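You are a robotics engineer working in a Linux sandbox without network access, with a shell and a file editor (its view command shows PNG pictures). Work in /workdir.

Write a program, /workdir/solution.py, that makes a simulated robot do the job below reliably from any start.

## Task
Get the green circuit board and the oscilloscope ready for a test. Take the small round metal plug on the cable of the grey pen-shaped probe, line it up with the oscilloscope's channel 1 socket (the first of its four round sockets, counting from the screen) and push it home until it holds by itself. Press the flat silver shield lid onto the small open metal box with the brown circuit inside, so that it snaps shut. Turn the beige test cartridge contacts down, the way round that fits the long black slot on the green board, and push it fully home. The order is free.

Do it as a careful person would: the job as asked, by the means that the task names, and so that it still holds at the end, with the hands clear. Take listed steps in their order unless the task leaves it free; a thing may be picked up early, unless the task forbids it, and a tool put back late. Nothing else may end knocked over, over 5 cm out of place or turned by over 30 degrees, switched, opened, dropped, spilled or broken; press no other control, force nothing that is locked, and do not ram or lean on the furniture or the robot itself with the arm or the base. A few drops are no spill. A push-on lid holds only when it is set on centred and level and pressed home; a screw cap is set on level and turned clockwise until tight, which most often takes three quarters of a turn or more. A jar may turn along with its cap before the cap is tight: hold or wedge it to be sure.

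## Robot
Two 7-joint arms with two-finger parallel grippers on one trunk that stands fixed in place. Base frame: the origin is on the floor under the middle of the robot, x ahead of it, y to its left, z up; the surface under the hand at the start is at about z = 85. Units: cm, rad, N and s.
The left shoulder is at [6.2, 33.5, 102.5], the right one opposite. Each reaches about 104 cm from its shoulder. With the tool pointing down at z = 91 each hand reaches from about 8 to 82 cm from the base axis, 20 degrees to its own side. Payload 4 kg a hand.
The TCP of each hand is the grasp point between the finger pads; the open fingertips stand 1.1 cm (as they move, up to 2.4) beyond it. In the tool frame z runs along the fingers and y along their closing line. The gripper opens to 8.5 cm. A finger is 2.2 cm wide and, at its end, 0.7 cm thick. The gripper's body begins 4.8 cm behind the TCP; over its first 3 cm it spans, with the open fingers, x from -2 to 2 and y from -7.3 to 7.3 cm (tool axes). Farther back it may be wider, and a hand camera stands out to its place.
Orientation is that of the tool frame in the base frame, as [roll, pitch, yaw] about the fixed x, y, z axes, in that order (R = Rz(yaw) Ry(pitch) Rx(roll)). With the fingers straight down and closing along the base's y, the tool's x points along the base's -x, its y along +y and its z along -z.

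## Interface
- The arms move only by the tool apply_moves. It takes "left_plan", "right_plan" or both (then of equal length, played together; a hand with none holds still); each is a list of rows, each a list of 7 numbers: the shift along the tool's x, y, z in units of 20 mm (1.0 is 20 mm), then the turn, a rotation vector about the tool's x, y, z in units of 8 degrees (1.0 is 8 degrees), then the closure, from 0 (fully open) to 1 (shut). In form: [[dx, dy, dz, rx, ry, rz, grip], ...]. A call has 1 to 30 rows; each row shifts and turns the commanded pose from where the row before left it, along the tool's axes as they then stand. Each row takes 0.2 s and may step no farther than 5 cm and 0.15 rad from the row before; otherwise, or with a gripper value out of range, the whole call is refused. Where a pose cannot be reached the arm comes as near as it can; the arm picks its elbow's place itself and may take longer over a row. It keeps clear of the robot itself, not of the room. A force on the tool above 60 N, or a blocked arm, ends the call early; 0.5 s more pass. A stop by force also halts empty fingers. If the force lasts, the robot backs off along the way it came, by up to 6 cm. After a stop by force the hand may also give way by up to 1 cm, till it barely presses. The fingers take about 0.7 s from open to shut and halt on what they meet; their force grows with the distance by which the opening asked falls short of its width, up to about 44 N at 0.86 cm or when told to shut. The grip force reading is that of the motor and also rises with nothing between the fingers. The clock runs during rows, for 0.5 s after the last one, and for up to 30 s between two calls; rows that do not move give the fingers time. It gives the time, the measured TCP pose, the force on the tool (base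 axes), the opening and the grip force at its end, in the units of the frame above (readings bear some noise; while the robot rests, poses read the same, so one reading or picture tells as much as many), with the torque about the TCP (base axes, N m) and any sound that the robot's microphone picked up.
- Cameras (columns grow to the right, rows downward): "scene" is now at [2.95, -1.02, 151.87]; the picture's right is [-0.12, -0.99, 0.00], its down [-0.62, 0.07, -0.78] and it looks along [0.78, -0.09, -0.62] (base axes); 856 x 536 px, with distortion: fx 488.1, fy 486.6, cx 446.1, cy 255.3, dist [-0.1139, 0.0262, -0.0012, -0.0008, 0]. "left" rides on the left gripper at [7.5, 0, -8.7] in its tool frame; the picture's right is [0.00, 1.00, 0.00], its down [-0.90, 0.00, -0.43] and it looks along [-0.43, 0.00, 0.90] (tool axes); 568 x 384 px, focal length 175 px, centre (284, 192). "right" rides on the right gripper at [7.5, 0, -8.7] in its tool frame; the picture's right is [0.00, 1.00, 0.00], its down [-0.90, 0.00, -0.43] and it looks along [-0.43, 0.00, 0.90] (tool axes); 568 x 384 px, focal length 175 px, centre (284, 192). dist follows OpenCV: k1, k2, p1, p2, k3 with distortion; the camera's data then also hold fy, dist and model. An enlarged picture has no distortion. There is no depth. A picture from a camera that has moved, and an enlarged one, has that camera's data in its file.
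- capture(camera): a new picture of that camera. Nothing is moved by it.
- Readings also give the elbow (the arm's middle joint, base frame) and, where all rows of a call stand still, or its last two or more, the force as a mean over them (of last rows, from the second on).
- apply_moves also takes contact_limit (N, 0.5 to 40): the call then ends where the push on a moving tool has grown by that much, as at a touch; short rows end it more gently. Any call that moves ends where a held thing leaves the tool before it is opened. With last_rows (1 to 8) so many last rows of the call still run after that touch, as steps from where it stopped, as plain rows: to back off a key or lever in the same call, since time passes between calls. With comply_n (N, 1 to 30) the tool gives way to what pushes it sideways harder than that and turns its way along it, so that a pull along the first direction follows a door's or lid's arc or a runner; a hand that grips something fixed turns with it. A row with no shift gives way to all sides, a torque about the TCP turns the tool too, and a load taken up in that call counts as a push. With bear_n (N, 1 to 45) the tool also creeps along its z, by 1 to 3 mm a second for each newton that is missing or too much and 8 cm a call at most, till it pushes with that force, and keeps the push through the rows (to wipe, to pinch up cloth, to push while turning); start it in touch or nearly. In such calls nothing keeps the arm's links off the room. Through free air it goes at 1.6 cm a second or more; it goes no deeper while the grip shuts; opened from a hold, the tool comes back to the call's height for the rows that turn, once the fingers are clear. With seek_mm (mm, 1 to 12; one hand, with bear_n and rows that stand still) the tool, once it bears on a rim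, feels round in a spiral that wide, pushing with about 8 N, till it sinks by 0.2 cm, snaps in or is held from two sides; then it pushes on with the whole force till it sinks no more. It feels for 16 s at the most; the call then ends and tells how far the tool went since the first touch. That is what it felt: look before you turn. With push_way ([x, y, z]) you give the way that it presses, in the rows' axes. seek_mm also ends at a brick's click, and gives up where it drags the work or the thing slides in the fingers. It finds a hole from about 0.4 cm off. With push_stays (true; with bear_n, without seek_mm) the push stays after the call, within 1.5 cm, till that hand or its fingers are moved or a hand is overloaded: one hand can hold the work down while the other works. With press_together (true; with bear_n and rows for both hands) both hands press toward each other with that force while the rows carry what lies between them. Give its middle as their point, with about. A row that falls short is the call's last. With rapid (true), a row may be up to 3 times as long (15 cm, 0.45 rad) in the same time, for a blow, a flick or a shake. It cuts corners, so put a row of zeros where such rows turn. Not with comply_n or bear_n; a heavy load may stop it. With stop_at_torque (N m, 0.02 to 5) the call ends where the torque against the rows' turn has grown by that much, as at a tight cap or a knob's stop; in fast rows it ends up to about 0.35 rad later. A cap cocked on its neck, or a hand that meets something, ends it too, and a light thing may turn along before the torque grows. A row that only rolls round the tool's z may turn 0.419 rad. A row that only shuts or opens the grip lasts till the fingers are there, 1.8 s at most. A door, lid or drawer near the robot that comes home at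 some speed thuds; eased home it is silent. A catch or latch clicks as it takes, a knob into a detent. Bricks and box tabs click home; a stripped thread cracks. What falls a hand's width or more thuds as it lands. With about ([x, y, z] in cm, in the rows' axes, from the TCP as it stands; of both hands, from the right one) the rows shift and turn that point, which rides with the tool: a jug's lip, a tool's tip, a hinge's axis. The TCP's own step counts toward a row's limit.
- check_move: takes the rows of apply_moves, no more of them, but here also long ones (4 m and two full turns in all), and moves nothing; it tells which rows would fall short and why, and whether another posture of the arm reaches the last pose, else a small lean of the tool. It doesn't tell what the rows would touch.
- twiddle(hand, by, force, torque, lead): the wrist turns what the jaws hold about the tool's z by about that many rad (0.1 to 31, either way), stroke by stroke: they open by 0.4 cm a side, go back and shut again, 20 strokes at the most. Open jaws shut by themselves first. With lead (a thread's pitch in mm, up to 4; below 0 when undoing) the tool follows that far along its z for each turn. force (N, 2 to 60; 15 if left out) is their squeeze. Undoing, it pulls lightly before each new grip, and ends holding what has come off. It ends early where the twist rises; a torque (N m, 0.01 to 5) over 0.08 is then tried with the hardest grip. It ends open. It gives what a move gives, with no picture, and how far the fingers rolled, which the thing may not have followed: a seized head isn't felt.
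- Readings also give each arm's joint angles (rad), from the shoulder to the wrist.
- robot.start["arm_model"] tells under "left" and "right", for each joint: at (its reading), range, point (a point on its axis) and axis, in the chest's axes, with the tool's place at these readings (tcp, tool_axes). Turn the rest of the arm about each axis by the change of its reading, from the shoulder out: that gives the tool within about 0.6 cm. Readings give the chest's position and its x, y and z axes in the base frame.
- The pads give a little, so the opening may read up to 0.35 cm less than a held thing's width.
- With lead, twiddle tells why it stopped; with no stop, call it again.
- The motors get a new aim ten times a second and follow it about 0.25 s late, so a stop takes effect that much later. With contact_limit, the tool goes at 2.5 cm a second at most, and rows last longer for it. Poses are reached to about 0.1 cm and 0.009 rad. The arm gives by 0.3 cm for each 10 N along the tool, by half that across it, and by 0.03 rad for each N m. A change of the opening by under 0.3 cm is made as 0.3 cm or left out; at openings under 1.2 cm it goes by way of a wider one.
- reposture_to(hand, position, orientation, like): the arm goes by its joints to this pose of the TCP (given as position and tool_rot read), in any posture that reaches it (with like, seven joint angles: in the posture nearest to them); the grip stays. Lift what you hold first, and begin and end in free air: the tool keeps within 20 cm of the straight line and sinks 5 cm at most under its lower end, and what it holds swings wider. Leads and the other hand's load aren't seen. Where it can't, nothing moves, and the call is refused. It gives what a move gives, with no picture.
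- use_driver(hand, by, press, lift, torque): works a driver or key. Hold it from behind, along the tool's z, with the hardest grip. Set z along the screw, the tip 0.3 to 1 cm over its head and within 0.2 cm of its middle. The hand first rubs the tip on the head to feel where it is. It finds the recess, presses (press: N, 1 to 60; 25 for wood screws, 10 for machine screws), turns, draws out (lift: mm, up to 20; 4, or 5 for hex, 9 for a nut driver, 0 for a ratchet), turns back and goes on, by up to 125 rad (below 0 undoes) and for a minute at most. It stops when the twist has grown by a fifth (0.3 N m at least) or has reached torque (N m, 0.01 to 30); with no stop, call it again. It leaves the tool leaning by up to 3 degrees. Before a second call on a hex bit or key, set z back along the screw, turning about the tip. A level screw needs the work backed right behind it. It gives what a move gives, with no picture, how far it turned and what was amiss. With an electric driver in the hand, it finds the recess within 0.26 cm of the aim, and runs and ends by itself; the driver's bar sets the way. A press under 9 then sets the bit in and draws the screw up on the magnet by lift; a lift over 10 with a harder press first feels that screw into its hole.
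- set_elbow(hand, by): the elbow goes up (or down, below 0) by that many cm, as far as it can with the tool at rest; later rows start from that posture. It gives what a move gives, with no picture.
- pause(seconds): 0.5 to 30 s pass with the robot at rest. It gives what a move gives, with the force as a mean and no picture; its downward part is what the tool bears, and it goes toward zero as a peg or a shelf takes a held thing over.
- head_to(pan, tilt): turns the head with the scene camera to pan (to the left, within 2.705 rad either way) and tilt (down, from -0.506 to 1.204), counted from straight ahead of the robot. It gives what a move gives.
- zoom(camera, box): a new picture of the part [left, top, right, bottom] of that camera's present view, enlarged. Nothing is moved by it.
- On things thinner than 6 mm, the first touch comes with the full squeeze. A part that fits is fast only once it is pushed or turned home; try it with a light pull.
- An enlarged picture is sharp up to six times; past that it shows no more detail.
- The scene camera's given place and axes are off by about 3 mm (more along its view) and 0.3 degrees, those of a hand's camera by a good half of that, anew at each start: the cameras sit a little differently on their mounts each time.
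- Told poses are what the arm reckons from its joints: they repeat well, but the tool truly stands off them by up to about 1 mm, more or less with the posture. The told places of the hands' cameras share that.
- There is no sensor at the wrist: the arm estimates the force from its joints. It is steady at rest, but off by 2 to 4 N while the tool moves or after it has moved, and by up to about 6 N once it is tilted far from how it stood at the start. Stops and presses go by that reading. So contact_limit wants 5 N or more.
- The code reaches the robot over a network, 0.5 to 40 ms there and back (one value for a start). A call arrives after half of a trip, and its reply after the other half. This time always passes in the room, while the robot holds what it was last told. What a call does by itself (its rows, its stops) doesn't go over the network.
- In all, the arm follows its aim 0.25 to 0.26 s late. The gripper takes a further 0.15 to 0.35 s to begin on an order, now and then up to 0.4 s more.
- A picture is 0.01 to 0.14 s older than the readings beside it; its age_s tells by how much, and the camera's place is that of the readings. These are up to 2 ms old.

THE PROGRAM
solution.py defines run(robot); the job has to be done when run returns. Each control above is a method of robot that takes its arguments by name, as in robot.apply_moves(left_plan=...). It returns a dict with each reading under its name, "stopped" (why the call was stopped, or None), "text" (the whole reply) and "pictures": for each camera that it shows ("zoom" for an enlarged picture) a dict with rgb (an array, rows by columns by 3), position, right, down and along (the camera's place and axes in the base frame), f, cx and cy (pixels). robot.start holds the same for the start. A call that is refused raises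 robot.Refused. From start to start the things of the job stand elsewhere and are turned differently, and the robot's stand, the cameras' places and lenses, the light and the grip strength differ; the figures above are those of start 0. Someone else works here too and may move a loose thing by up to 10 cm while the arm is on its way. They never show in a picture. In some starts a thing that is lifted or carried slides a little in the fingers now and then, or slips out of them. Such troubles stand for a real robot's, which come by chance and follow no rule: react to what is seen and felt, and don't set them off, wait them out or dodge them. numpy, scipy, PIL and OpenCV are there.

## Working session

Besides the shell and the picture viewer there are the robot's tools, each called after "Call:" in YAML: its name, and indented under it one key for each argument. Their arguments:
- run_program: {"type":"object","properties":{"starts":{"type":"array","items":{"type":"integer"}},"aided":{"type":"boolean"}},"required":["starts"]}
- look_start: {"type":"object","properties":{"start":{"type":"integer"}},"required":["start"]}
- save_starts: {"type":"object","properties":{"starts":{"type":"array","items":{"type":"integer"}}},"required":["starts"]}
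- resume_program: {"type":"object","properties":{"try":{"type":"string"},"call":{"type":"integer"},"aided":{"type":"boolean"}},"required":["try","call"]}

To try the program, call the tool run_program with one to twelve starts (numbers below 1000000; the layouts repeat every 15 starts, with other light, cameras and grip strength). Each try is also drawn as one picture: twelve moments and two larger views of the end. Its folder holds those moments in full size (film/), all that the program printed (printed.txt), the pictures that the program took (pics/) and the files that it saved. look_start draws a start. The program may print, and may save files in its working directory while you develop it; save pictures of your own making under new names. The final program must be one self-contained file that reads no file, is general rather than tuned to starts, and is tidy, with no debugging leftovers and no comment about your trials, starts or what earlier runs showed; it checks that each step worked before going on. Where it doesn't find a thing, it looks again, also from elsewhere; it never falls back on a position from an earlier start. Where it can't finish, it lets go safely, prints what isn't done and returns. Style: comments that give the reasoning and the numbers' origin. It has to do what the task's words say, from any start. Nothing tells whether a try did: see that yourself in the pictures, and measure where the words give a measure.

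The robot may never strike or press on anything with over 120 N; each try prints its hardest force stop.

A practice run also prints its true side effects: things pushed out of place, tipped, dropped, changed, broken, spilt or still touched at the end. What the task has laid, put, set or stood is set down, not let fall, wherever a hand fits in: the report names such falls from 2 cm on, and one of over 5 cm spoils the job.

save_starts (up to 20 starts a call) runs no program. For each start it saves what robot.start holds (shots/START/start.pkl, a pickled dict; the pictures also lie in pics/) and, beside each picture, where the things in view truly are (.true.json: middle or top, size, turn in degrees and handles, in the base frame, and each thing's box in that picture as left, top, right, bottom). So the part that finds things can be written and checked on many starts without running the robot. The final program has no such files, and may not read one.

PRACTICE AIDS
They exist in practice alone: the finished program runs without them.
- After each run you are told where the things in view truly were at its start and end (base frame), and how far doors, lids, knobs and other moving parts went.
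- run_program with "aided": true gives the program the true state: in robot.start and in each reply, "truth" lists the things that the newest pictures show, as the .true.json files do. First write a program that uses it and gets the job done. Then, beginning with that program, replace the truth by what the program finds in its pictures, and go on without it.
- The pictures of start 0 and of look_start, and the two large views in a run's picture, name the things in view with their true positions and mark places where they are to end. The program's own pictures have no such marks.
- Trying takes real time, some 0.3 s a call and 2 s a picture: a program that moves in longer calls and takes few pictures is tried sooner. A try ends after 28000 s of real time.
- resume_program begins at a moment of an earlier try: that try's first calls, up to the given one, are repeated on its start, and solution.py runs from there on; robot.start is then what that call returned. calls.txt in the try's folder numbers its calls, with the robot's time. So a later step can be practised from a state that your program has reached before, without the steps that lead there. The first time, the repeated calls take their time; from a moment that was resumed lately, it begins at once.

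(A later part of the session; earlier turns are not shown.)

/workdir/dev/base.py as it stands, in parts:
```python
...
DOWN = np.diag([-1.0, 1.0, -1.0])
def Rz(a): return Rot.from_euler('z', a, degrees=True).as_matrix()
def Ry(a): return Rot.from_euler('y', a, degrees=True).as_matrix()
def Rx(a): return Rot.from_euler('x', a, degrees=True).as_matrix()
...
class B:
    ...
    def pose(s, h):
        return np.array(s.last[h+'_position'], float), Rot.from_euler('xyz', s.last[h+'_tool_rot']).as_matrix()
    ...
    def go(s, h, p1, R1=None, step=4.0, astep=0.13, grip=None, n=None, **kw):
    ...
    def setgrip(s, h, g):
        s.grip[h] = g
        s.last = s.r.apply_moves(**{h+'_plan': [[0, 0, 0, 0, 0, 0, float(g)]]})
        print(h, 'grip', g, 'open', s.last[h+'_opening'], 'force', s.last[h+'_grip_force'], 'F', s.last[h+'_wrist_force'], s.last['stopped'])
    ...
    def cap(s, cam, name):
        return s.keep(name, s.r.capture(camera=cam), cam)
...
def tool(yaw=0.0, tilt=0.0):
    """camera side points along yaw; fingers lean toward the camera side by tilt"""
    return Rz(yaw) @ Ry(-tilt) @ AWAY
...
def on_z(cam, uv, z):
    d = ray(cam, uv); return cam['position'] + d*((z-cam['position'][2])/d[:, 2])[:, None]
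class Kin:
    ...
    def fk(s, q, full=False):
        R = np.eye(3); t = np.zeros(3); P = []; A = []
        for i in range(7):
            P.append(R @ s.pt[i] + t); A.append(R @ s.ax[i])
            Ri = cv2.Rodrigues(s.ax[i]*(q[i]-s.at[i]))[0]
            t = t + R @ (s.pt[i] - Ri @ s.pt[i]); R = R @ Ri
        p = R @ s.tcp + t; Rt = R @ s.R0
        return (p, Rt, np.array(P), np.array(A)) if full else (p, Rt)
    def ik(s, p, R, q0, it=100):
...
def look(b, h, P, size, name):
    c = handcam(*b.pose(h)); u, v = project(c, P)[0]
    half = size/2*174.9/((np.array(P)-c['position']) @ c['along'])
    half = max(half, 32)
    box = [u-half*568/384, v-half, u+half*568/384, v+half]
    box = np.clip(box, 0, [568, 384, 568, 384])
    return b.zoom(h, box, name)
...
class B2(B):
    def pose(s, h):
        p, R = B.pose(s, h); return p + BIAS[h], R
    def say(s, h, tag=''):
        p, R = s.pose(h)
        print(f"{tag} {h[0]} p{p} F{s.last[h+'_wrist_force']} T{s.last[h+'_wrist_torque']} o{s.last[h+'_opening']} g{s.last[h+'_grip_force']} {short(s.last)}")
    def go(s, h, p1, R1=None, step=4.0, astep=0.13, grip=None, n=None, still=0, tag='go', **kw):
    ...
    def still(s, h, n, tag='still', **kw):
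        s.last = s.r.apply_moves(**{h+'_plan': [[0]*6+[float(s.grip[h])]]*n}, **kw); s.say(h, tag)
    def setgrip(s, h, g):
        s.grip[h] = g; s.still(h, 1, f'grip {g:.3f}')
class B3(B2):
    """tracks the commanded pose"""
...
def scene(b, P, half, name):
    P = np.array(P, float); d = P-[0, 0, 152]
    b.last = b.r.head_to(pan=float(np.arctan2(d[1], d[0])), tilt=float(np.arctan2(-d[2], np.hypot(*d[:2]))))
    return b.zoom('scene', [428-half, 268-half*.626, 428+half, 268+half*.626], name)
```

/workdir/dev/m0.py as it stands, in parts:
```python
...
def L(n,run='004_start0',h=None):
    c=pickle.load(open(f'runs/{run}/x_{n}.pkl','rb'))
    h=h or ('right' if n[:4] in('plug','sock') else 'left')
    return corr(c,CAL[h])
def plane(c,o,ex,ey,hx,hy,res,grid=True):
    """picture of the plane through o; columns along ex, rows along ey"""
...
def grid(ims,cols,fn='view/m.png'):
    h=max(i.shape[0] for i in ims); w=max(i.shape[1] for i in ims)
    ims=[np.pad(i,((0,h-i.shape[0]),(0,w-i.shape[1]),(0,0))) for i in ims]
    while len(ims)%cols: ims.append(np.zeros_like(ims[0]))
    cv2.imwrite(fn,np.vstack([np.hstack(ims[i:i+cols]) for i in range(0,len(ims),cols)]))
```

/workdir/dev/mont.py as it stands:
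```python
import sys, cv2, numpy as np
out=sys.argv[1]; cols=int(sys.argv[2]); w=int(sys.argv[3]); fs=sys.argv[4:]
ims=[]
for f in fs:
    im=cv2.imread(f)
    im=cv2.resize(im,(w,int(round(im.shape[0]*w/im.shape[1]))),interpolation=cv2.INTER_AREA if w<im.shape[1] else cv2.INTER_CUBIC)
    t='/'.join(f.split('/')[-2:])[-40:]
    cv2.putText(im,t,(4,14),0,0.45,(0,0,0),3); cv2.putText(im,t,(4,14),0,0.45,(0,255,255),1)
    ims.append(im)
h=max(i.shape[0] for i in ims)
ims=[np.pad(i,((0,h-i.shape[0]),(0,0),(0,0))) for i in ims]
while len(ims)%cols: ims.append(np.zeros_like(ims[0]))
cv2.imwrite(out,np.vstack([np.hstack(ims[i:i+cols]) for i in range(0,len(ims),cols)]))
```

```bash
cd /workdir; cut -c1-330 runs/011_start0/printed.txt | sed -n 3,8p; python3 dev/mont.py view/m.png 2 568 runs/011_start0/x_top2.png runs/011_start0/x_pushed.png
```

```text
go err [ 0.036 -0.004  0.04 ] [0.149 0.021 0.258] l p[ 92.464   9.504 106.96 ] F[-2.6, -0.2, -2.7] T[-0.39, -0.42, -0.01] o0.0 g31.0 time: 71.2
go err [ 0.016 -0.034 -3.2  ] [0.231 0.362 0.282] l p[ 92.484   9.534 104.2  ] F[-0.4, -1.8, 0.2] T[0.21, 0.08, 0.38] o0.0 g34.3 time: 73.7 | stopped in row 10 (left hand): the force on the tool changed by as much as was asked; the commanded pose now lies on the row's line, as far along as the tool got
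hold l p[ 92.454   9.544 104.17 ] F[-3.5, 0.0, 13.5] T[0.04, -0.07, 0.22] o0.0 g34.4 time: 74.8 | left_mean force: [-3.11, 0.07, 8.66] | left_still pressing with: 35 | right_mean force: [0.45, 0.43, -3.21]
x0.30 err [0.4  0.05 0.25] [ 0.146 -0.481  0.088] r p[86.77   5.792 90.3  ] F[-9.4, -0.8, -3.2] T[-0.34, -0.32, -0.37] o1.48 g44.3 time: 76.3 | left_mean force: [-4.6, -0.07, 23.93] | left_still pressing with: 35 | right_mean force: [-9.51, -1.09, -3.34]
x0.45 err [0.54 0.04 0.24] [ 0.229 -0.71   0.111] r p[86.78   5.802 90.31 ] F[-11.6, -2.1, -3.3] T[-0.36, -0.21, -0.39] o1.48 g44.0 time: 77.7 | left_mean force: [-4.27, -0.13, 24.14] | left_still pressing with: 35 | right_mean force: [-11.68, -2.0, -3.25]
x0.60 err [0.63 0.05 0.25] [ 0.229 -0.71   0.111] r p[86.84   5.792 90.3  ] F[-13.0, -1.6, -3.9] T[-0.43, -0.4, -0.44] o1.48 g43.6 time: 79.0 | left_mean force: [-2.92, 0.81, 23.99] | left_still pressing with: 35 | right_mean force: [-12.89, -1.56, -4.01]
```

View /workdir/view/m.png

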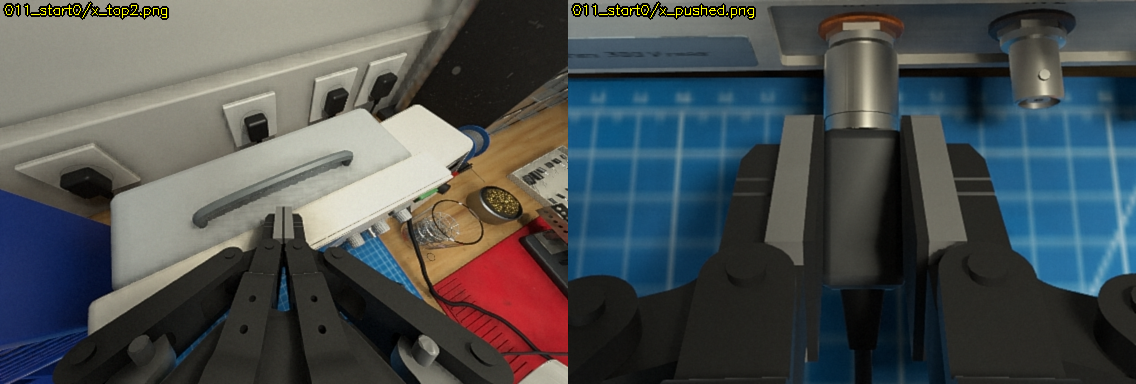

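```bash
cd /workdir
cat > dev/k1.py <<'EOF'
exec(open('dev/base.py').read())
st=pickle.load(open('shots/0/start.pkl','rb'))
K={h:Kin(st,h) for h in('left','right')}
print(K['left'].rng.T); print(K['right'].rng.T)
print(K['left'].pt, K['left'].ax, K['left'].tcp)
def margin(h,q): return np.min(np.minimum(q-K[h].rng[:,0],K[h].rng[:,1]-q))
def follow(h,q,p1,R1,n=25):
    p0,R0=K[h].fk(q); rv=Rot.from_matrix(R0.T@R1).as_rotvec(); m=9; E=0
    for i in range(1,n+1):
        q,e=K[h].ik(p0+(p1-p0)*i/n,R0@Rot.from_rotvec(rv*i/n).as_matrix(),q,30); m=min(m,margin(h,q)); E=max(E,e)
    return q,m,E
# cartridge frame: x = away from contacts, z = label normal
def GL(t=33): return tool(0,t)
def GR(side,t):
    z=np.array([-1.,0,0]); x=np.array([0,side*1.,0]); return np.c_[x,np.cross(z,x),z]@Ry(-t).T
if __name__=='__main__':
    ql,_,_=follow('left',np.array(st['left_joint angles']),np.array([50,35,110.]),DOWN@Rz(-90)); ql,_,_=follow('left',ql,np.array([60,35,110.]),tool(0,0)); ql,m,E=follow('left',ql,np.array([87,48.9,88.]),tool(0,33)); print(ql,m,E)
    qr,_,_=follow('right',np.array(st['right_joint angles']),np.array([50,-20,110.]),DOWN@Rz(90)); qr,_,_=follow('right',qr,np.array([50,-20,110.]),tool(0,0)); print(qr)
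    for side in(1,-1):
      out=[]
      for yaw in(-120,-90,-60):
        for pitch in (0,15,30,45):
          for roll in(-60,-40,-20,0,20,40,60):
            C=Rz(yaw)@Ry(-pitch)@Rx(roll); H=np.array([48,0,102.])
            a,ma,Ea=follow('left',ql,H,C@GL(),10); b,mb,Eb=follow('right',qr,H,C@GR(side,0),10)
            if max(Ea,Eb)<1e-2: out.append((min(margin('left',a),margin('right',b)),yaw,pitch,roll,(C@GL())[:,2].round(2),(C@GR(side,0))[:,2].round(2),a.round(2),b.round(2)))
      out.sort(key=lambda r:-r[0])
      for o in out[:8]: print(side,*o)
EOF
python3 dev/k1.py
```

```text
[[-3.054 -2.199 -3.054  0.035 -3.054 -2.042 -3.054]
 [ 3.054  2.199  3.054  2.531  3.054  2.042  3.054]]
[[-3.054 -2.199 -3.054  0.035 -3.054 -2.042 -3.054]
 [ 3.054  2.199  3.054  2.531  3.054  2.042  3.054]]
[[  6.017  33.009  89.63 ]
 [  6.257  33.489 102.47 ]
 [  7.167  33.749 123.5  ]
 [  7.487  32.879 144.52 ]
 [ 24.225  23.065 152.15 ]
 [ 32.884  18.343 156.03 ]
 [ 32.884  18.323 139.28 ]] [[ 0.     0.    -1.   ]
 [ 0.447  0.895  0.   ]
 [ 0.03  -0.015  0.999]
 [ 0.477  0.879 -0.001]
 [ 0.818 -0.444  0.366]
 [ 0.477  0.879  0.   ]
 [ 0.001 -0.    -1.   ]] [ 32.894  18.323 125.08 ]
[-0.091  1.054  0.431  0.866 -0.717  0.779  0.605] 0.3787466968533191 5.053330303735224e-06
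[ 0.671  0.376  0.604  1.269 -0.21   1.558 -0.097]
1 0.7910104043643433 -90 45 -20 [-0.29 -0.94 -0.17] [-0.    0.71 -0.71] [-0.28  0.92 -0.6   1.61 -0.99  1.23  2.05] [ 0.55  0.43  0.41  1.74 -1.08  1.14  0.03]
1 0.6706558673812473 -90 30 0 [ 0.   -0.89 -0.45] [-0.    0.87 -0.5 ] [-0.31  0.62 -0.64  1.86 -1.07  0.84  2.16] [ 0.35  0.5   0.29  1.86 -1.34  1.24  0.7 ]
1 0.6693227428186073 -90 30 -20 [-0.29 -0.87 -0.41] [-0.    0.87 -0.5 ] [-0.15  0.75 -0.46  1.55 -0.9   1.24  1.81] [ 0.38  0.51  0.34  1.86 -1.36  1.27  0.36]
1 0.5940707376654082 -90 15 0 [ 0.   -0.74 -0.67] [-0.    0.97 -0.26] [-0.06  0.47 -0.42  1.75 -0.84  0.88  1.81] [ 0.22  0.64  0.22  1.94 -1.54  1.43  0.98]
1 0.5859545947585016 -90 15 -20 [-0.29 -0.73 -0.62] [-0.    0.97 -0.26] [ 0.02  0.65 -0.3   1.45 -0.76  1.28  1.55] [ 0.25  0.64  0.26  1.94 -1.55  1.46  0.63]
1 0.5704308643748819 -90 45 0 [ 0.   -0.98 -0.21] [-0.    0.71 -0.71] [-0.46  0.85 -0.81  1.92 -1.23  0.83  2.48] [ 0.5   0.42  0.35  1.74 -1.06  1.12  0.36]
1 0.5074791618242434 -90 15 20 [ 0.29 -0.73 -0.62] [-0.    0.97 -0.26] [-0.34  0.42 -0.85  2.02 -1.08  0.36  2.22] [ 0.2   0.64  0.19  1.94 -1.53  1.42  1.33]
1 0.5053009243218378 -120 45 20 [-0.22 -0.96 -0.17] [ 0.35  0.61 -0.71] [-0.4   0.97 -0.8   1.68 -0.92  1.05  2.51] [ 0.68  0.23  0.31  2.03 -1.21  0.55  0.4 ]
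-1 0.5068302818017951 -60 45 -60 [-0.29 -0.95  0.09] [-0.35  0.61 -0.71] [-0.27  1.08 -0.57  1.61 -1.13  1.37  1.83] [ 0.25  0.66 -0.02  1.3  -0.75  1.47  2.55]
-1 0.4983026108905886 -90 0 0 [ 0.   -0.54 -0.84] [-0.  1.  0.] [ 0.24  0.41 -0.18  1.6  -0.56  0.97  1.46] [ 2.56 -1.08  2.22  1.98  1.9  -0.85  1.11]
-1 0.3418552681751259 -60 30 -60 [-0.29 -0.95 -0.09] [-0.43  0.75 -0.5 ] [-0.2   0.93 -0.45  1.62 -1.12  1.36  1.56] [ 0.17  0.76  0.    1.33 -0.95  1.58  2.71]
-1 0.32638051558862236 -120 30 0 [-0.45 -0.77 -0.45] [ 0.43  0.75 -0.5 ] [-0.11  0.85 -0.52  1.32 -0.69  1.4   2.03] [-0.56  0.65 -1.28  2.2  -0.09 -0.2   2.38]
-1 0.3248381780539291 -90 45 20 [ 0.29 -0.94 -0.17] [-0.    0.71 -0.71] [-0.69  1.48 -1.63  2.21 -0.71 -0.29  2.4 ] [ 0.88  0.54  0.93  1.75 -1.26  1.38 -2.31]
-1 0.31686982881768744 -120 45 60 [ 0.29 -0.95  0.09] [ 0.35  0.61 -0.71] [-0.7   1.76 -1.56  2.21  0.1  -0.23  2.31] [ 1.08  0.28  0.82  2.04 -1.32  0.7  -1.97]
-1 0.3164216203716519 -90 45 -40 [-0.54 -0.84 -0.07] [-0.    0.71 -0.71] [-0.13  1.08 -0.51  1.28 -0.9   1.59  1.74] [ 0.29  0.42  0.05  1.73 -0.96  1.02  2.74]
-1 0.28233856223741816 -120 30 60 [ 0.29 -0.95 -0.09] [ 0.43  0.75 -0.5 ] [-0.7   1.47 -1.52  2.22  0.   -0.23  2.35] [ 0.85  0.32  0.65  2.25 -1.91  0.87 -1.31]
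```

```bash
cd /workdir; cat > dev/t.py <<'EOF'
exec(open('dev/m0.py').read())
c=pickle.load(open('runs/002_start0/x_cart.pkl','rb'))
s=856/760
for uv in [(278,263),(465,22)]:
    print(on_z(c,np.array(uv)*s,85.2))
c=pickle.load(open('runs/010_start0/x_top.pkl','rb'))
ims=[plane(L(n),[87,52,85.2],[0,-1,0],[-1,0,0],10,8,.03) for n in('cart0','cart1')]
grid(ims+[L('cart%d'%i)['rgb'][...,::-1] for i in (2,3)],2)
EOF
python3 dev/t.py
```

```text
[[83.68  56.751 85.2  ]]
[[103.755  56.369  85.2  ]]
```

View /workdir/view/m.png

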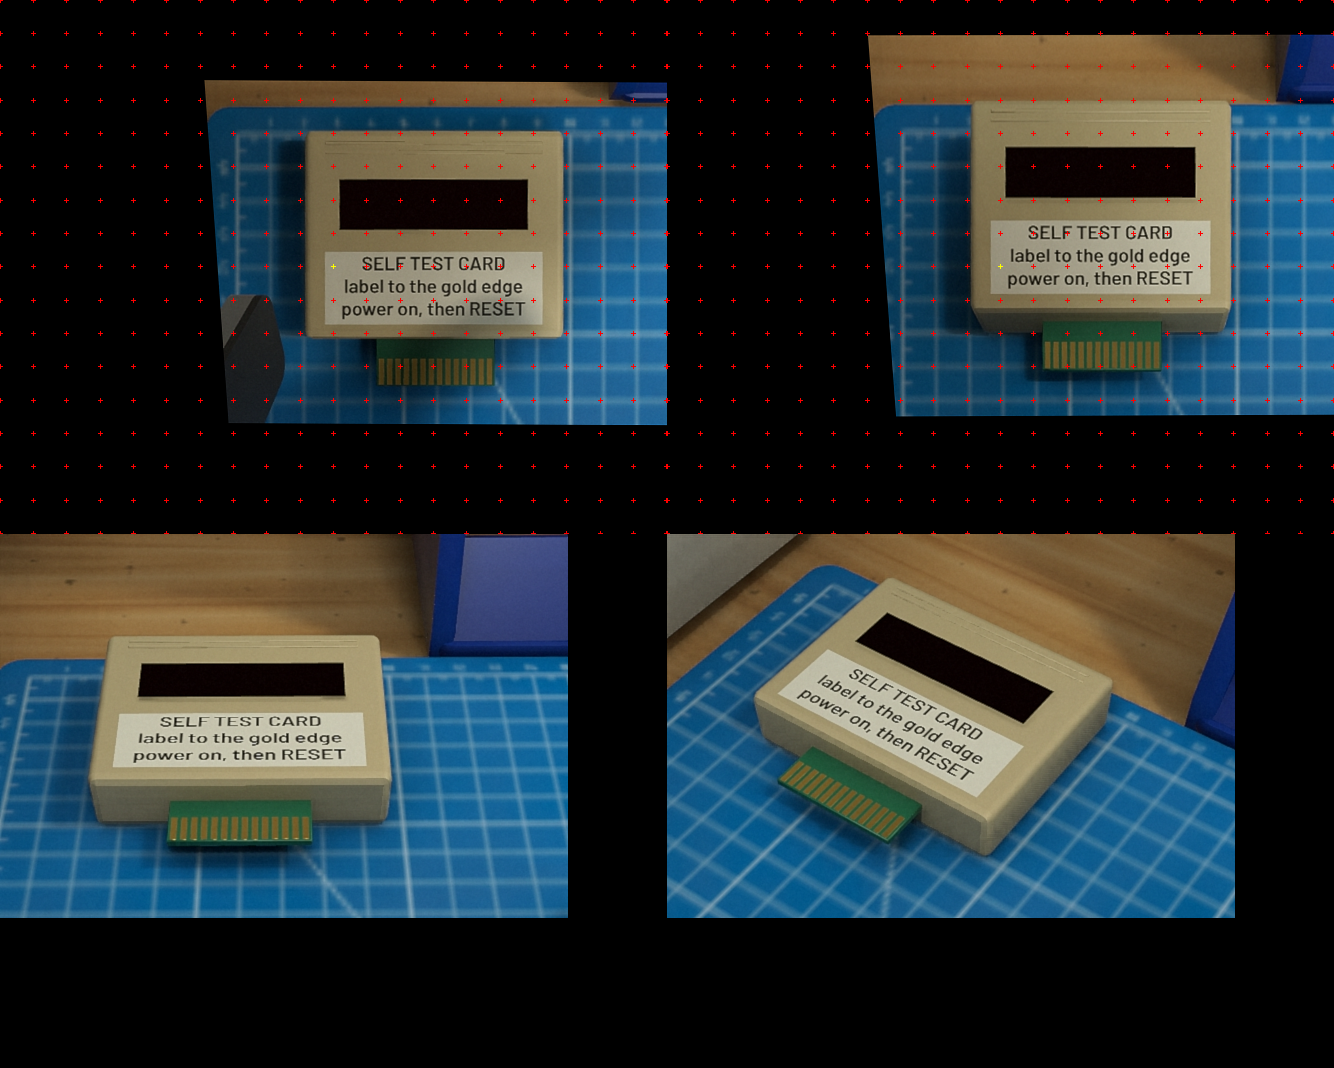

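```bash
cd /workdir; cat > dev/t.py <<'EOF'
exec(open('dev/m0.py').read())
c=pickle.load(open('runs/002_start0/x_cart.pkl','rb'))
s=856/760
d=L('cart3'); print(d['position'])
for z in (85,85.5,86,86.5):
    print(z,on_z(c,np.array([(278,263),(465,22)])*s,z)[:,:2].ravel(), on_z(d,[(0,111),(131,0)],z)[:,:2].ravel())
EOF
python3 dev/t.py
```

```text
[ 72.357  37.495 101.449]
85 [ 83.924  56.918 104.059  56.535] [86.398 57.322 92.513 57.525]
85.5 [ 83.314  56.5   103.299  56.12 ] [85.971 56.72  91.901 56.916]
86 [ 82.705  56.082 102.539  55.705] [85.544 56.117 91.288 56.307]
86.5 [ 82.096  55.665 101.778  55.29 ] [85.117 55.514 90.675 55.698]
```

```bash
cd /workdir; cat > dev/e10.py <<'EOF'
def GR(side,t):
    z=np.array([-1.,0,0]); x=np.array([0,side*1.,0]); return np.c_[x,np.cross(z,x),z]@Ry(t)
def run(robot):
    b = B3(robot); L, Rr = 'left', 'right'
    cart = np.array([87.74, 48.89, 85.9]); gl = np.array([-.4, 0, 1.37]); GL = tool(0, 33)
    b.go(L, [50, 35, 112], DOWN@Rz(-90), grip=1-7.8/8.53); b.go(L, [70, 42, 105], tool(0, 10))
    b.go(L, cart+gl-GL[:, 2]*6, GL, still=1); b.cap(L, 'pre')
    b.go(L, cart+gl, GL, step=.5, contact_limit=6, still=1); b.cap(L, 'down')
    b.setgrip(L, 1)
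    b.go(L, cart+gl+[-1, -1, 5], GL, step=1, still=1); b.cap(L, 'held'); look(b, L, cart+[-1, -1, 5], 10, 'heldz')
    b.go(L, [68, 38, 100], GL)
    C = Rz(-90)@Ry(-30)@Rx(-10); H = np.array([45, 8, 97.]); G = GR(1, 10); gr = np.array([2.25, 0, 0])
    b.go(L, H+C@gl, C@GL)
    b.go(Rr, [45, -20, 112], DOWN@Rz(90), grip=1-3.5/8.53); b.go(Rr, [45, -15, 108], tool(0, 0))
    b.go(Rr, H+C@(gr+[6, 0, 0]), C@G, still=1)
    b.cap(L, 'ho_l'); b.cap(Rr, 'ho_r'); scene(b, H, 120, 'ho_s')
    b.go(Rr, H+C@gr, C@G, step=.5, contact_limit=6, still=1)
    b.cap(L, 'ho2_l'); b.cap(Rr, 'ho2_r')
    b.setgrip(Rr, 1); b.say(L); b.setgrip(L, 0); b.say(Rr)
    b.go(L, H+C@(gl-GL[:, 2]*4), C@GL, step=1, still=1)
    look(b, L, H, 10, 'ho3_l'); look(b, Rr, H, 10, 'ho3_r')
    b.go(L, [45, 30, 105], C@GL)
    S = Rz(4.7)@np.array([[0, 0, -1], [0, 1, 0], [1, 0, 0.]]); slot = np.array([51.34, 2.65, 87.14])
    b.go(Rr, slot+S@(gr+[4.25+3, 0, 0]), S@G, still=1)
    b.cap(Rr, 'above'); scene(b, slot+[0, 0, 3], 60, 'above_s')
EOF
cat dev/base.py dev/e10.py > solution.py
```

```text
(no output)
```

Call:
run_program:
  starts: [0]

```text
start 0: the program ran to its end; ended at 44 s after 32 calls; force stops 0; side effects: test card is still touched; picture: runs/012_start0/film.png
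truly, at the start (base frame, cm): probe plug middle [71.3, -54.0, 85.7], turned -90.0 degrees; oscilloscope middle [96.7, 7.8, 94.3], turned -90.0 degrees; modulator box middle [64.5, 37.0, 86.4], turned -173.0 degrees; circuit board middle [57.8, 4.2, 86.3], turned -84.0 degrees; scrap tin middle [48.5, -14.0, 87.0], turned -90.0 degrees; reset button middle [48.4, -4.1, 86.7], slid to -0.0 (shut 0.0, open 0.2); board power switch middle [47.0, 10.9, 87.3], slid to 0.0 (shut 0.0, open 0.5)
truly, at the end (base frame, cm): probe plug middle [71.3, -54.0, 85.7], turned -90.0 degrees; oscilloscope middle [96.7, 7.8, 94.3], turned -90.0 degrees; modulator box middle [64.5, 37.0, 86.4], turned -173.0 degrees; circuit board middle [57.8, 4.2, 86.3], turned -84.0 degrees; test cartridge middle [51.1, 2.7, 93.5], turned -84.0 degrees; reset button middle [48.4, -4.1, 86.7], slid to -0.0 (shut 0.0, open 0.2); board power switch middle [47.0, 10.9, 87.3], slid to 0.0 (shut 0.0, open 0.5); pulled capacitor middle [54.6, 16.8, 85.5], turned 105.0 degrees; pulled capacitor middle [57.1, 17.3, 85.5], turned 129.0 degrees; scrap tin middle [48.5, -14.0, 87.0], turned -90.0 degrees; pulled capacitor middle [60.0, 17.5, 85.5], turned -148.0 degrees; pulled capacitor middle [56.0, 19.9, 85.5], turned -56.0 degrees; wire middle [61.0, 18.7, 85.6]; wire middle [61.7, 18.6, 85.4]; wire middle [61.2, 18.9, 85.4]; pulled capacitor middle [59.8, 19.8, 85.5], turned -178.0 degrees
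truly, parts that move: reset button slides from 0 (shut) to 2 (open) mm: -0 at the start, -0 to -0 on the way, -0 at the end; board power switch slides from 0 (shut) to 5 (open) mm: 0 at the start, 0 to 0 on the way, 0 at the end; output button slides from 0 (shut) to 2 (open) mm: -0 at the start, -0 to -0 on the way, -0 at the end; voltage dial turns from 0 (shut) to 270 (open) degrees: 0 at the start, 0 to 0 on the way, 0 at the end; extractor switch turns from 0 (shut) to 24 (open) degrees: -0 at the start, -0 to -0 on the way, -0 at the end; oscilloscope power button slides from 0 (shut) to 2 (open) mm: -0 at the start, -0 to -0 on the way, -0 at the end
-1.3] T[-0.11, -0.33, 0.11] o7.85 g0.0 time: 8.2
go err [-0.004 -0.054  0.   ] [-0.029 -0.284  0.211] l p[87.344 48.944 87.27 ] F[-1.0, 0.4, 0.4] T[0.04, 0.06, -0.08] o7.85 g0.1 time: 11.3
grip 1.000 l p[87.314 48.934 87.23 ] F[-2.8, 0.3, -0.1] T[-0.14, -0.22, -0.05] o7.2 g43.1 time: 13.0 | left_mean force: [-2.35, 0.23, -0.04] | right_mean force: [-1.87, -0.81, -0.69]
go err [ 0.066 -0.024  0.04 ] [0.077 0.002 0.279] l p[86.274 47.914 92.23 ] F[-0.6, -1.8, -0.2] T[0.15, -0.02, 0.08] o7.2 g43.4 time: 14.9
go err [ 0.066 -0.014 -0.05 ] [0.077 0.002 0.279] l p[ 67.934  38.014 100.05 ] F[-1.7, 0.0, -0.7] T[-0.1, -0.21, -0.15] o7.2 g43.0 time: 16.8
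go err [ 0.014  0.037 -0.042] [-0.111 -0.031 -0.112] l p[45.224  8.984 98.01 ] F[-2.6, 0.7, -1.9] T[-0.25, 0.12, 0.16] o7.2 g42.9 time: 20.0
go err [-0.03   0.068 -0.01 ] [ 0.286 -0.034 -0.012] r p[ 45.03  -20.068 112.01 ] F[-1.2, 0.4, -0.3] T[-0.08, 0.1, -0.12] o3.48 g0.1 time: 23.1
go err [-0.02   0.038  0.09 ] [ 0.091  0.    -0.115] r p[ 45.02  -15.038 107.91 ] F[-1.1, 0.3, -0.4] T[-0.21, -0.25, -0.09] o3.48 g0.0 time: 26.2
go err [0.    0.053 0.075] [ 0.153  0.158 -0.155] r p[ 45.      0.802 101.05 ] F[-0.7, 1.0, -1.2] T[-0.04, -0.07, -0.16] o3.48 g0.0 time: 28.8
go err [0.06  0.059 0.105] [ 0.153  0.158 -0.155] r p[44.94   5.992 98.02 ] F[-2.0, -0.5, -0.5] T[0.03, -0.12, -0.27] o3.48 g0.1 time: 33.2
grip 1.000 r p[44.92   5.962 97.97 ] F[-1.7, -0.7, -1.2] T[0.04, -0.12, -0.26] o1.4 g43.6 time: 34.6 | left_mean force: [-2.75, 1.12, 0.52] | right_mean force: [-1.98, -0.31, -0.91]
 l p[45.234  9.044 98.08 ] F[-3.0, 1.8, 2.2] T[-0.24, -0.14, 0.12] o7.2 g42.5 time: 34.6 | left_mean force: [-2.75, 1.12, 0.52] | right_mean force: [-1.98, -0.31, -0.91]
grip 0.000 l p[45.224  8.954 97.96 ] F[-2.4, -0.7, -1.4] T[-0.34, 0.01, 0.06] o8.53 g0.1 time: 35.7 | left_mean force: [-2.75, 0.5, 0.44] | right_mean force: [-1.35, -0.14, -1.56]
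 r p[44.91   6.032 98.06 ] F[-1.3, 0.4, -2.5] T[0.23, -0.1, -0.21] o1.4 g44.1 time: 35.7 | left_mean force: [-2.75, 0.5, 0.44] | right_mean force: [-1.35, -0.14, -1.56]
go err [ 0.006  0.056 -0.03 ] [-0.117 -0.005 -0.392] l p[45.814 12.504 99.77 ] F[-3.2, -1.4, -2.7] T[-0.39, -0.22, 0.15] o8.53 g0.0 time: 37.5
go err [ 0.076  0.016 -0.03 ] [-0.117 -0.005 -0.392] l p[ 44.924  29.984 105.03 ] F[-1.7, 0.1, -1.4] T[-0.3, -0.13, -0.06] o8.53 g0.1 time: 39.2
go err [ 0.13  -0.052  0.06 ] [ 0.104 -0.195 -0.103] r p[51.21   2.702 96.58 ] F[-0.4, -0.6, -0.7] T[-0.05, -0.03, -0.13] o1.4 g43.3 time: 43.1
```

```bash
cd /workdir; cut -c1-330 runs/012_start0/printed.txt | head -12; cd runs/012_start0; python3 ../../dev/mont.py ../../view/m.png 3 568 x_pre.png x_down.png x_held.png x_ho_l.png x_ho_r.png x_ho_s.png x_ho2_l.png x_ho3_l.png x_ho3_r.png x_above.png x_above_s.png x_heldz.png
```

```text
go err [ 0.016 -0.004  0.05 ] [ 0.287 -0.205 -0.217] l p[ 49.984  35.004 111.95 ] F[-1.6, -0.6, 1.7] T[-0.25, -0.35, 0.0] o7.85 g0.0 time: 3.1
go err [ 0.026 -0.054  0.02 ] [ 0.09  -0.317 -0.099] l p[ 69.974  42.054 104.98 ] F[-2.1, 0.6, 1.0] T[-0.2, -0.34, -0.24] o7.85 g0.1 time: 6.3
go err [ 0.058 -0.044  0.052] [-0.029 -0.399  0.153] l p[84.014 48.934 92.25 ] F[-1.8, -0.4, -1.3] T[-0.11, -0.33, 0.11] o7.85 g0.0 time: 8.2
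go err [-0.004 -0.054  0.   ] [-0.029 -0.284  0.211] l p[87.344 48.944 87.27 ] F[-1.0, 0.4, 0.4] T[0.04, 0.06, -0.08] o7.85 g0.1 time: 11.3
grip 1.000 l p[87.314 48.934 87.23 ] F[-2.8, 0.3, -0.1] T[-0.14, -0.22, -0.05] o7.2 g43.1 time: 13.0 | left_mean force: [-2.35, 0.23, -0.04] | right_mean force: [-1.87, -0.81, -0.69]
go err [ 0.066 -0.024  0.04 ] [0.077 0.002 0.279] l p[86.274 47.914 92.23 ] F[-0.6, -1.8, -0.2] T[0.15, -0.02, 0.08] o7.2 g43.4 time: 14.9
go err [ 0.066 -0.014 -0.05 ] [0.077 0.002 0.279] l p[ 67.934  38.014 100.05 ] F[-1.7, 0.0, -0.7] T[-0.1, -0.21, -0.15] o7.2 g43.0 time: 16.8
go err [ 0.014  0.037 -0.042] [-0.111 -0.031 -0.112] l p[45.224  8.984 98.01 ] F[-2.6, 0.7, -1.9] T[-0.25, 0.12, 0.16] o7.2 g42.9 time: 20.0
go err [-0.03   0.068 -0.01 ] [ 0.286 -0.034 -0.012] r p[ 45.03  -20.068 112.01 ] F[-1.2, 0.4, -0.3] T[-0.08, 0.1, -0.12] o3.48 g0.1 time: 23.1
go err [-0.02   0.038  0.09 ] [ 0.091  0.    -0.115] r p[ 45.02  -15.038 107.91 ] F[-1.1, 0.3, -0.4] T[-0.21, -0.25, -0.09] o3.48 g0.0 time: 26.2
go err [0.    0.053 0.075] [ 0.153  0.158 -0.155] r p[ 45.      0.802 101.05 ] F[-0.7, 1.0, -1.2] T[-0.04, -0.07, -0.16] o3.48 g0.0 time: 28.8
go err [0.06  0.059 0.105] [ 0.153  0.158 -0.155] r p[44.94   5.992 98.02 ] F[-2.0, -0.5, -0.5] T[0.03, -0.12, -0.27] o3.48 g0.1 time: 33.2
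```

View /workdir/view/m.png

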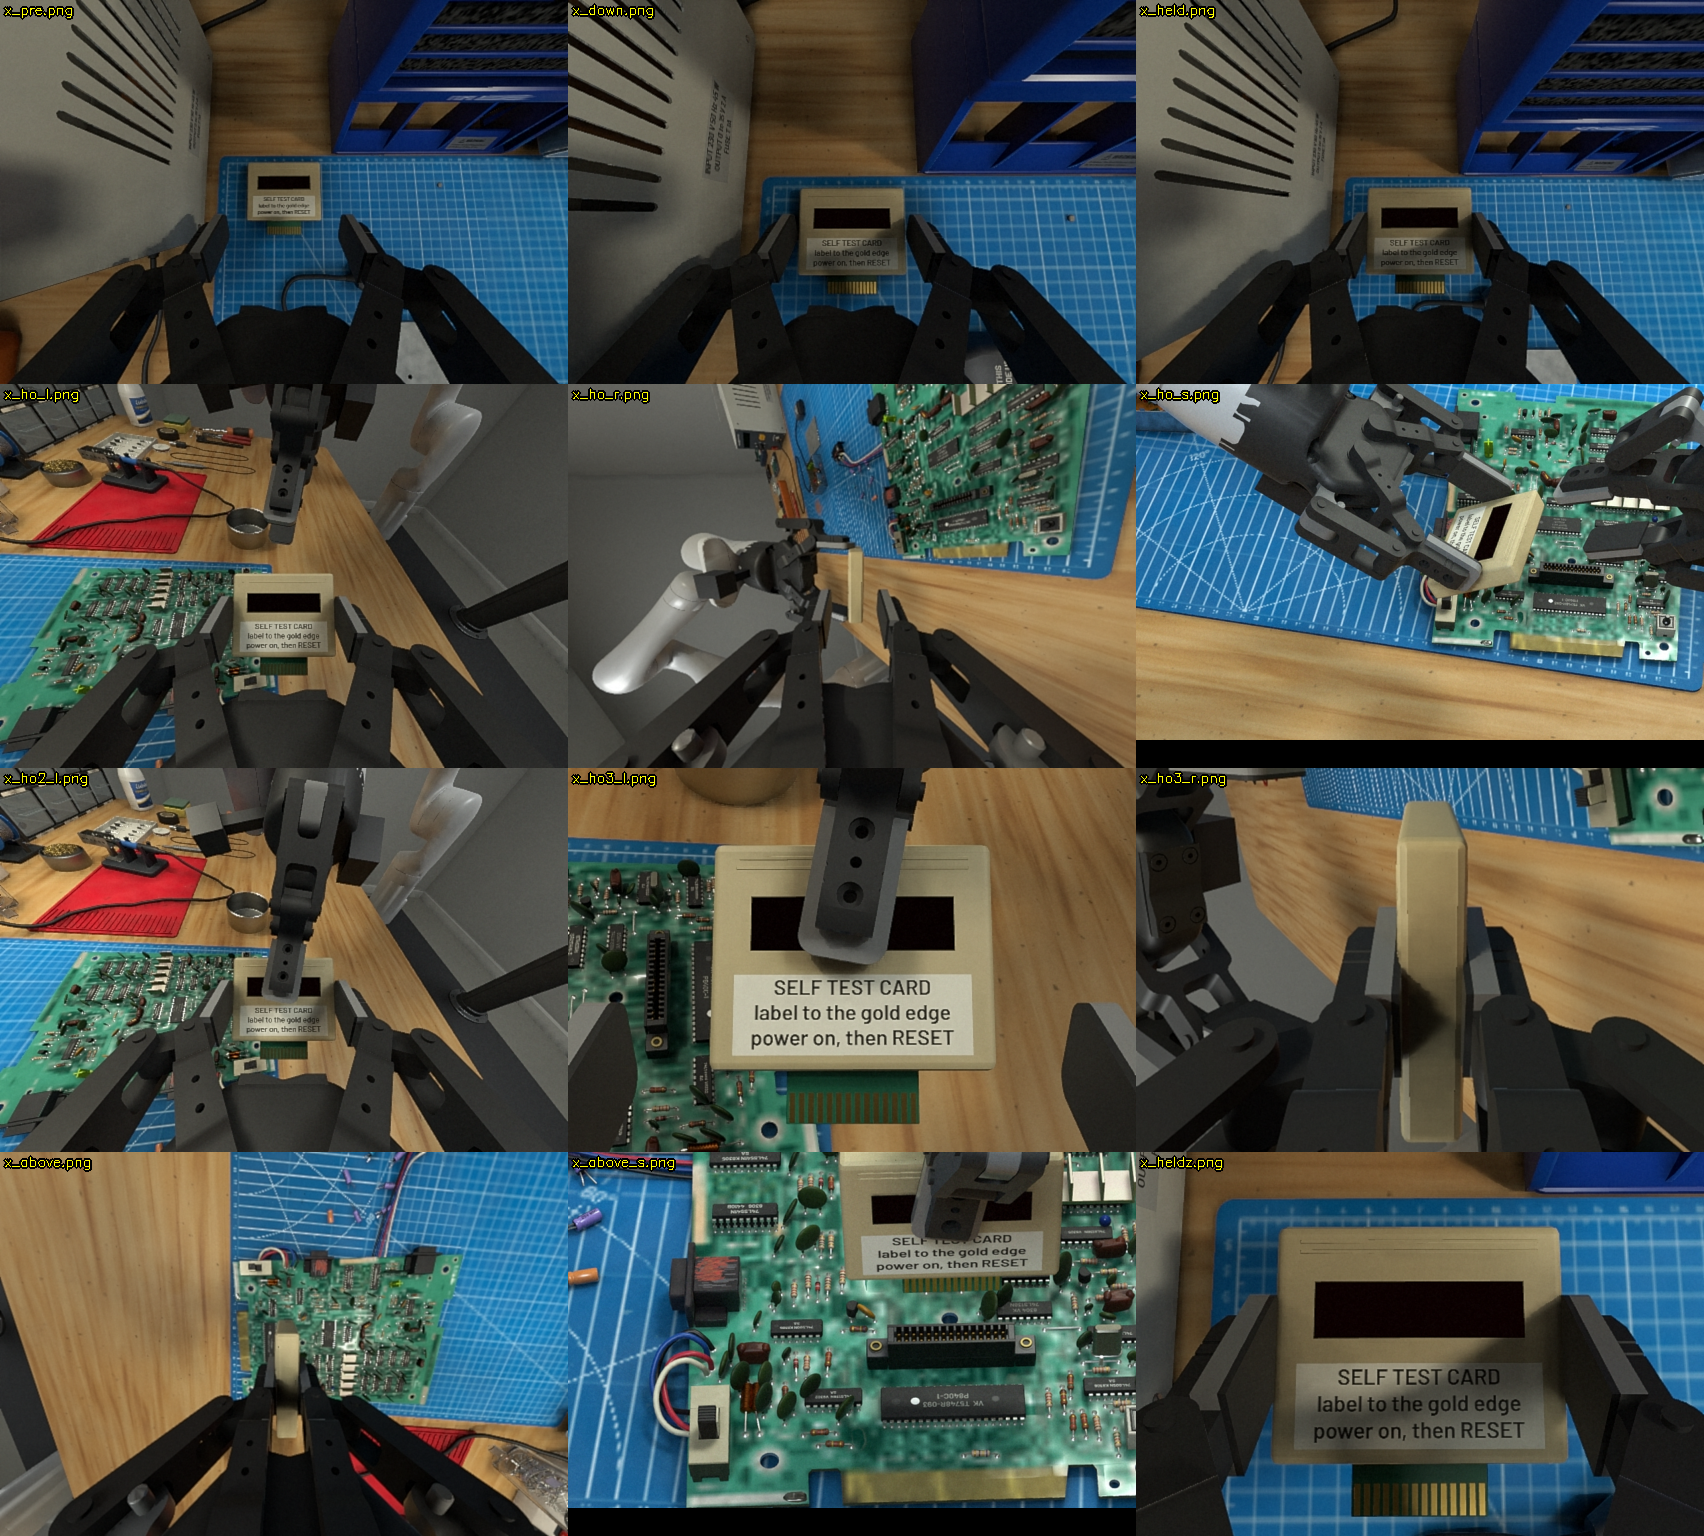

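```bash
cd /workdir
cat > dev/e11.py <<'EOF'
def GR(side,t):
    z=np.array([-1.,0,0]); x=np.array([0,side*1.,0]); return np.c_[x,np.cross(z,x),z]@Ry(t)
def run(robot):
    b = B3(robot); L, h = 'left', 'right'; b.grip[h] = 1
    G = GR(1, 10); gr = np.array([2.25, 0, 0])
    S = Rz(4.7)@np.array([[0, 0, -1], [0, 1, 0], [1, 0, 0.]]); slot = np.array([51.34, 2.65, 87.14])
    at = lambda d: slot+S@(gr+[4.25+d, 0, 0])
    for d in (1.0, .6, .3):
        b.go(h, at(d), S@G, step=.4, still=1)
        b.cmd[h] = (b.cmd[h][0] + 0.6*(b.pose(h)[0]-b.cmd[h][0]), S@G)
    scene(b, slot+[0, 0, 1], 45, 'a'); look(b, h, slot+[0, 3, 2], 9, 'ar')
    b.go(h, at(-1.6), S@G, step=.1, contact_limit=5)
    scene(b, slot+[0, 0, 1], 45, 'b')
    b.still(h, 2, 'seek', bear_n=12, seek_mm=3, push_way=[float(v) for v in (S@G).T @ [0, 0, -1]])
    scene(b, slot+[0, 0, 1], 45, 'c')
    b.cmd[h] = b.pose(h); p0 = b.pose(h)[0]
    for x in np.arange(.3, 2.2, .2):
        b.go(h, p0-[0, 0, x], S@G, step=.1, still=2, tag='x%.2f' % x)
        if b.last['right_wrist_force'][2] > 40: break
    scene(b, slot+[0, 0, 1], 45, 'd')
    b.go(h, b.pose(h)[0], S@G, step=.2, still=2, tag='relax')
    b.setgrip(h, 1-3.5/8.53); b.go(h, b.pose(h)[0]+[0, 0, 6], S@G, step=1)
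    scene(b, slot+[0, 0, 2], 55, 'e')
EOF
cat dev/base.py dev/e11.py > solution.py
```

```text
(no output)
```

Call:
resume_program:
  try: "012_start0"
  call: 32

```text
start 0: the program ran to its end; ended at 93 s after 29 calls; force stops 0; side effects: none; picture: runs/013_start0/film.png
truly, at the start (base frame, cm): probe plug middle [71.3, -54.0, 85.7], turned -90.0 degrees; oscilloscope middle [96.7, 7.8, 94.3], turned -90.0 degrees; modulator box middle [64.5, 37.0, 86.4], turned -173.0 degrees; circuit board middle [57.8, 4.2, 86.3], turned -84.0 degrees; scrap tin middle [48.5, -14.0, 87.0], turned -90.0 degrees; reset button middle [48.4, -4.1, 86.7], slid to -0.0 (shut 0.0, open 0.2); board power switch middle [47.0, 10.9, 87.3], slid to 0.0 (shut 0.0, open 0.5)
truly, at the end (base frame, cm): probe plug middle [71.3, -54.0, 85.7], turned -90.0 degrees; oscilloscope middle [96.7, 7.8, 94.3], turned -90.0 degrees; modulator box middle [64.4, 37.0, 86.4], turned -173.0 degrees; circuit board middle [57.5, 4.1, 86.3], turned -84.0 degrees; test cartridge middle [51.0, 2.7, 89.9], turned -84.0 degrees; reset button middle [48.1, -4.2, 86.7], slid to -0.0 (shut 0.0, open 0.2); board power switch middle [46.7, 10.8, 87.3], slid to 0.0 (shut 0.0, open 0.5); pulled capacitor middle [54.6, 16.8, 85.5], turned 105.0 degrees; pulled capacitor middle [57.1, 17.3, 85.5], turned 129.0 degrees; scrap tin middle [48.5, -14.0, 87.0], turned -90.0 degrees; pulled capacitor middle [59.9, 17.5, 85.5], turned -148.0 degrees; pulled capacitor middle [56.0, 19.9, 85.5], turned -56.0 degrees; wire middle [61.0, 18.6, 85.6]; wire middle [61.6, 18.5, 85.4]; wire middle [61.2, 18.9, 85.4]; pulled capacitor middle [59.7, 19.8, 85.5], turned -179.0 degrees
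truly, parts that move: reset button slides from 0 (shut) to 2 (open) mm: -0 at the start, -0 to -0 on the way, -0 at the end; board power switch slides from 0 (shut) to 5 (open) mm: 0 at the start, 0 to 0 on the way, 0 at the end; output button slides from 0 (shut) to 2 (open) mm: -0 at the start, -0 to -0 on the way, -0 at the end; voltage dial turns from 0 (shut) to 270 (open) degrees: 0 at the start, 0 to 0 on the way, 0 at the end; extractor switch turns from 0 (shut) to 24 (open) degrees: -0 at the start, -0 to -0 on the way, -0 at the end; oscilloscope power button slides from 0 (shut) to 2 (open) mm: -0 at the start, -0 to -0 on the way, -0 at the end
51.13   2.492 93.68 ] F[3.3, 0.6, 12.1] T[0.21, -0.46, -0.35] o1.4 g43.4 time: 73.0 | left_mean force: [-1.89, -0.92, -2.05] | right_mean force: [3.33, 0.68, 12.05]
x0.70 err [-0.04  0.02 -0.69] [-0.469  0.445 -0.61 ] r p[51.12   2.492 93.68 ] F[2.6, 0.2, 15.1] T[0.14, -0.42, -0.34] o1.4 g43.8 time: 74.5 | left_mean force: [-1.87, -0.92, -2.05] | right_mean force: [2.7, 0.18, 15.04]
x0.90 err [-0.03  0.02 -0.86] [-0.469  0.445 -0.725] r p[51.11   2.492 93.65 ] F[2.2, -0.5, 17.8] T[0.12, -0.35, -0.28] o1.4 g43.9 time: 76.0 | left_mean force: [-1.86, -0.93, -2.06] | right_mean force: [2.06, -0.49, 17.8]
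x1.10 err [-0.02 -0.03 -0.67] [-0.355  0.455 -0.725] r p[51.1    2.542 93.26 ] F[2.1, 0.1, 17.6] T[0.14, -0.44, -0.23] o1.4 g43.5 time: 77.3 | left_mean force: [-2.67, -1.28, -2.45] | right_mean force: [2.07, 0.21, 17.45] | heard: snap
x1.30 err [-0.01 -0.04 -0.87] [-0.355  0.455 -0.725] r p[51.09   2.552 93.26 ] F[1.4, -0.6, 20.0] T[0.1, -0.42, -0.22] o1.4 g43.9 time: 78.9 | left_mean force: [-2.64, -1.25, -2.42] | right_mean force: [1.33, -0.51, 20.01]
x1.50 err [-0.01 -0.05 -1.06] [-0.241  0.465 -0.726] r p[51.09   2.562 93.25 ] F[0.6, -1.0, 22.9] T[0.01, -0.4, -0.25] o1.4 g44.0 time: 80.4 | left_mean force: [-2.63, -1.22, -2.42] | right_mean force: [0.61, -0.93, 22.99]
x1.70 err [ 0.   -0.06 -1.25] [-0.251  0.577 -0.706] r p[51.08   2.572 93.24 ] F[0.3, 0.0, 25.7] T[-0.08, -0.35, -0.25] o1.4 g44.1 time: 81.9 | left_mean force: [-2.65, -1.24, -2.44] | right_mean force: [0.19, -0.1, 25.87]
x1.90 err [-0.01 -0.07 -1.44] [-0.251  0.577 -0.706] r p[51.09   2.582 93.23 ] F[-0.6, -1.9, 28.9] T[-0.1, -0.33, -0.24] o1.4 g43.4 time: 83.4 | left_mean force: [-2.6, -1.22, -2.43] | right_mean force: [-0.68, -1.98, 28.88]
x2.10 err [ 0.   -0.07 -1.63] [-0.422  0.562 -0.705] r p[51.08   2.582 93.22 ] F[-1.1, -1.3, 31.5] T[-0.04, -0.3, -0.25] o1.4 g44.1 time: 84.7 | left_mean force: [-2.6, -1.23, -2.42] | right_mean force: [-1.06, -1.33, 31.53]
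relax err [-0.02 -0.02 -0.02] [-0.221  0.24  -0.766] r p[51.1    2.602 93.24 ] F[4.2, 1.6, 8.1] T[0.23, -0.63, -0.15] o1.4 g44.6 time: 88.5 | left_mean force: [-2.59, -1.2, -2.45] | right_mean force: [4.27, 1.76, 8.14]
grip 0.590 r p[51.09   2.602 93.24 ] F[-1.9, 0.5, 0.3] T[0.09, -0.32, -0.2] o3.48 g0.0 time: 90.1 | left_mean force: [-2.58, -1.18, -2.47] | right_mean force: [-1.79, 0.53, 0.41]
go err [0.29 0.11 0.62] [ 0.392 -0.849 -0.736] r p[50.8    2.492 98.62 ] F[-1.8, -0.5, -0.7] T[-0.03, -0.31, -0.17] o3.48 g0.1 time: 92.0
```

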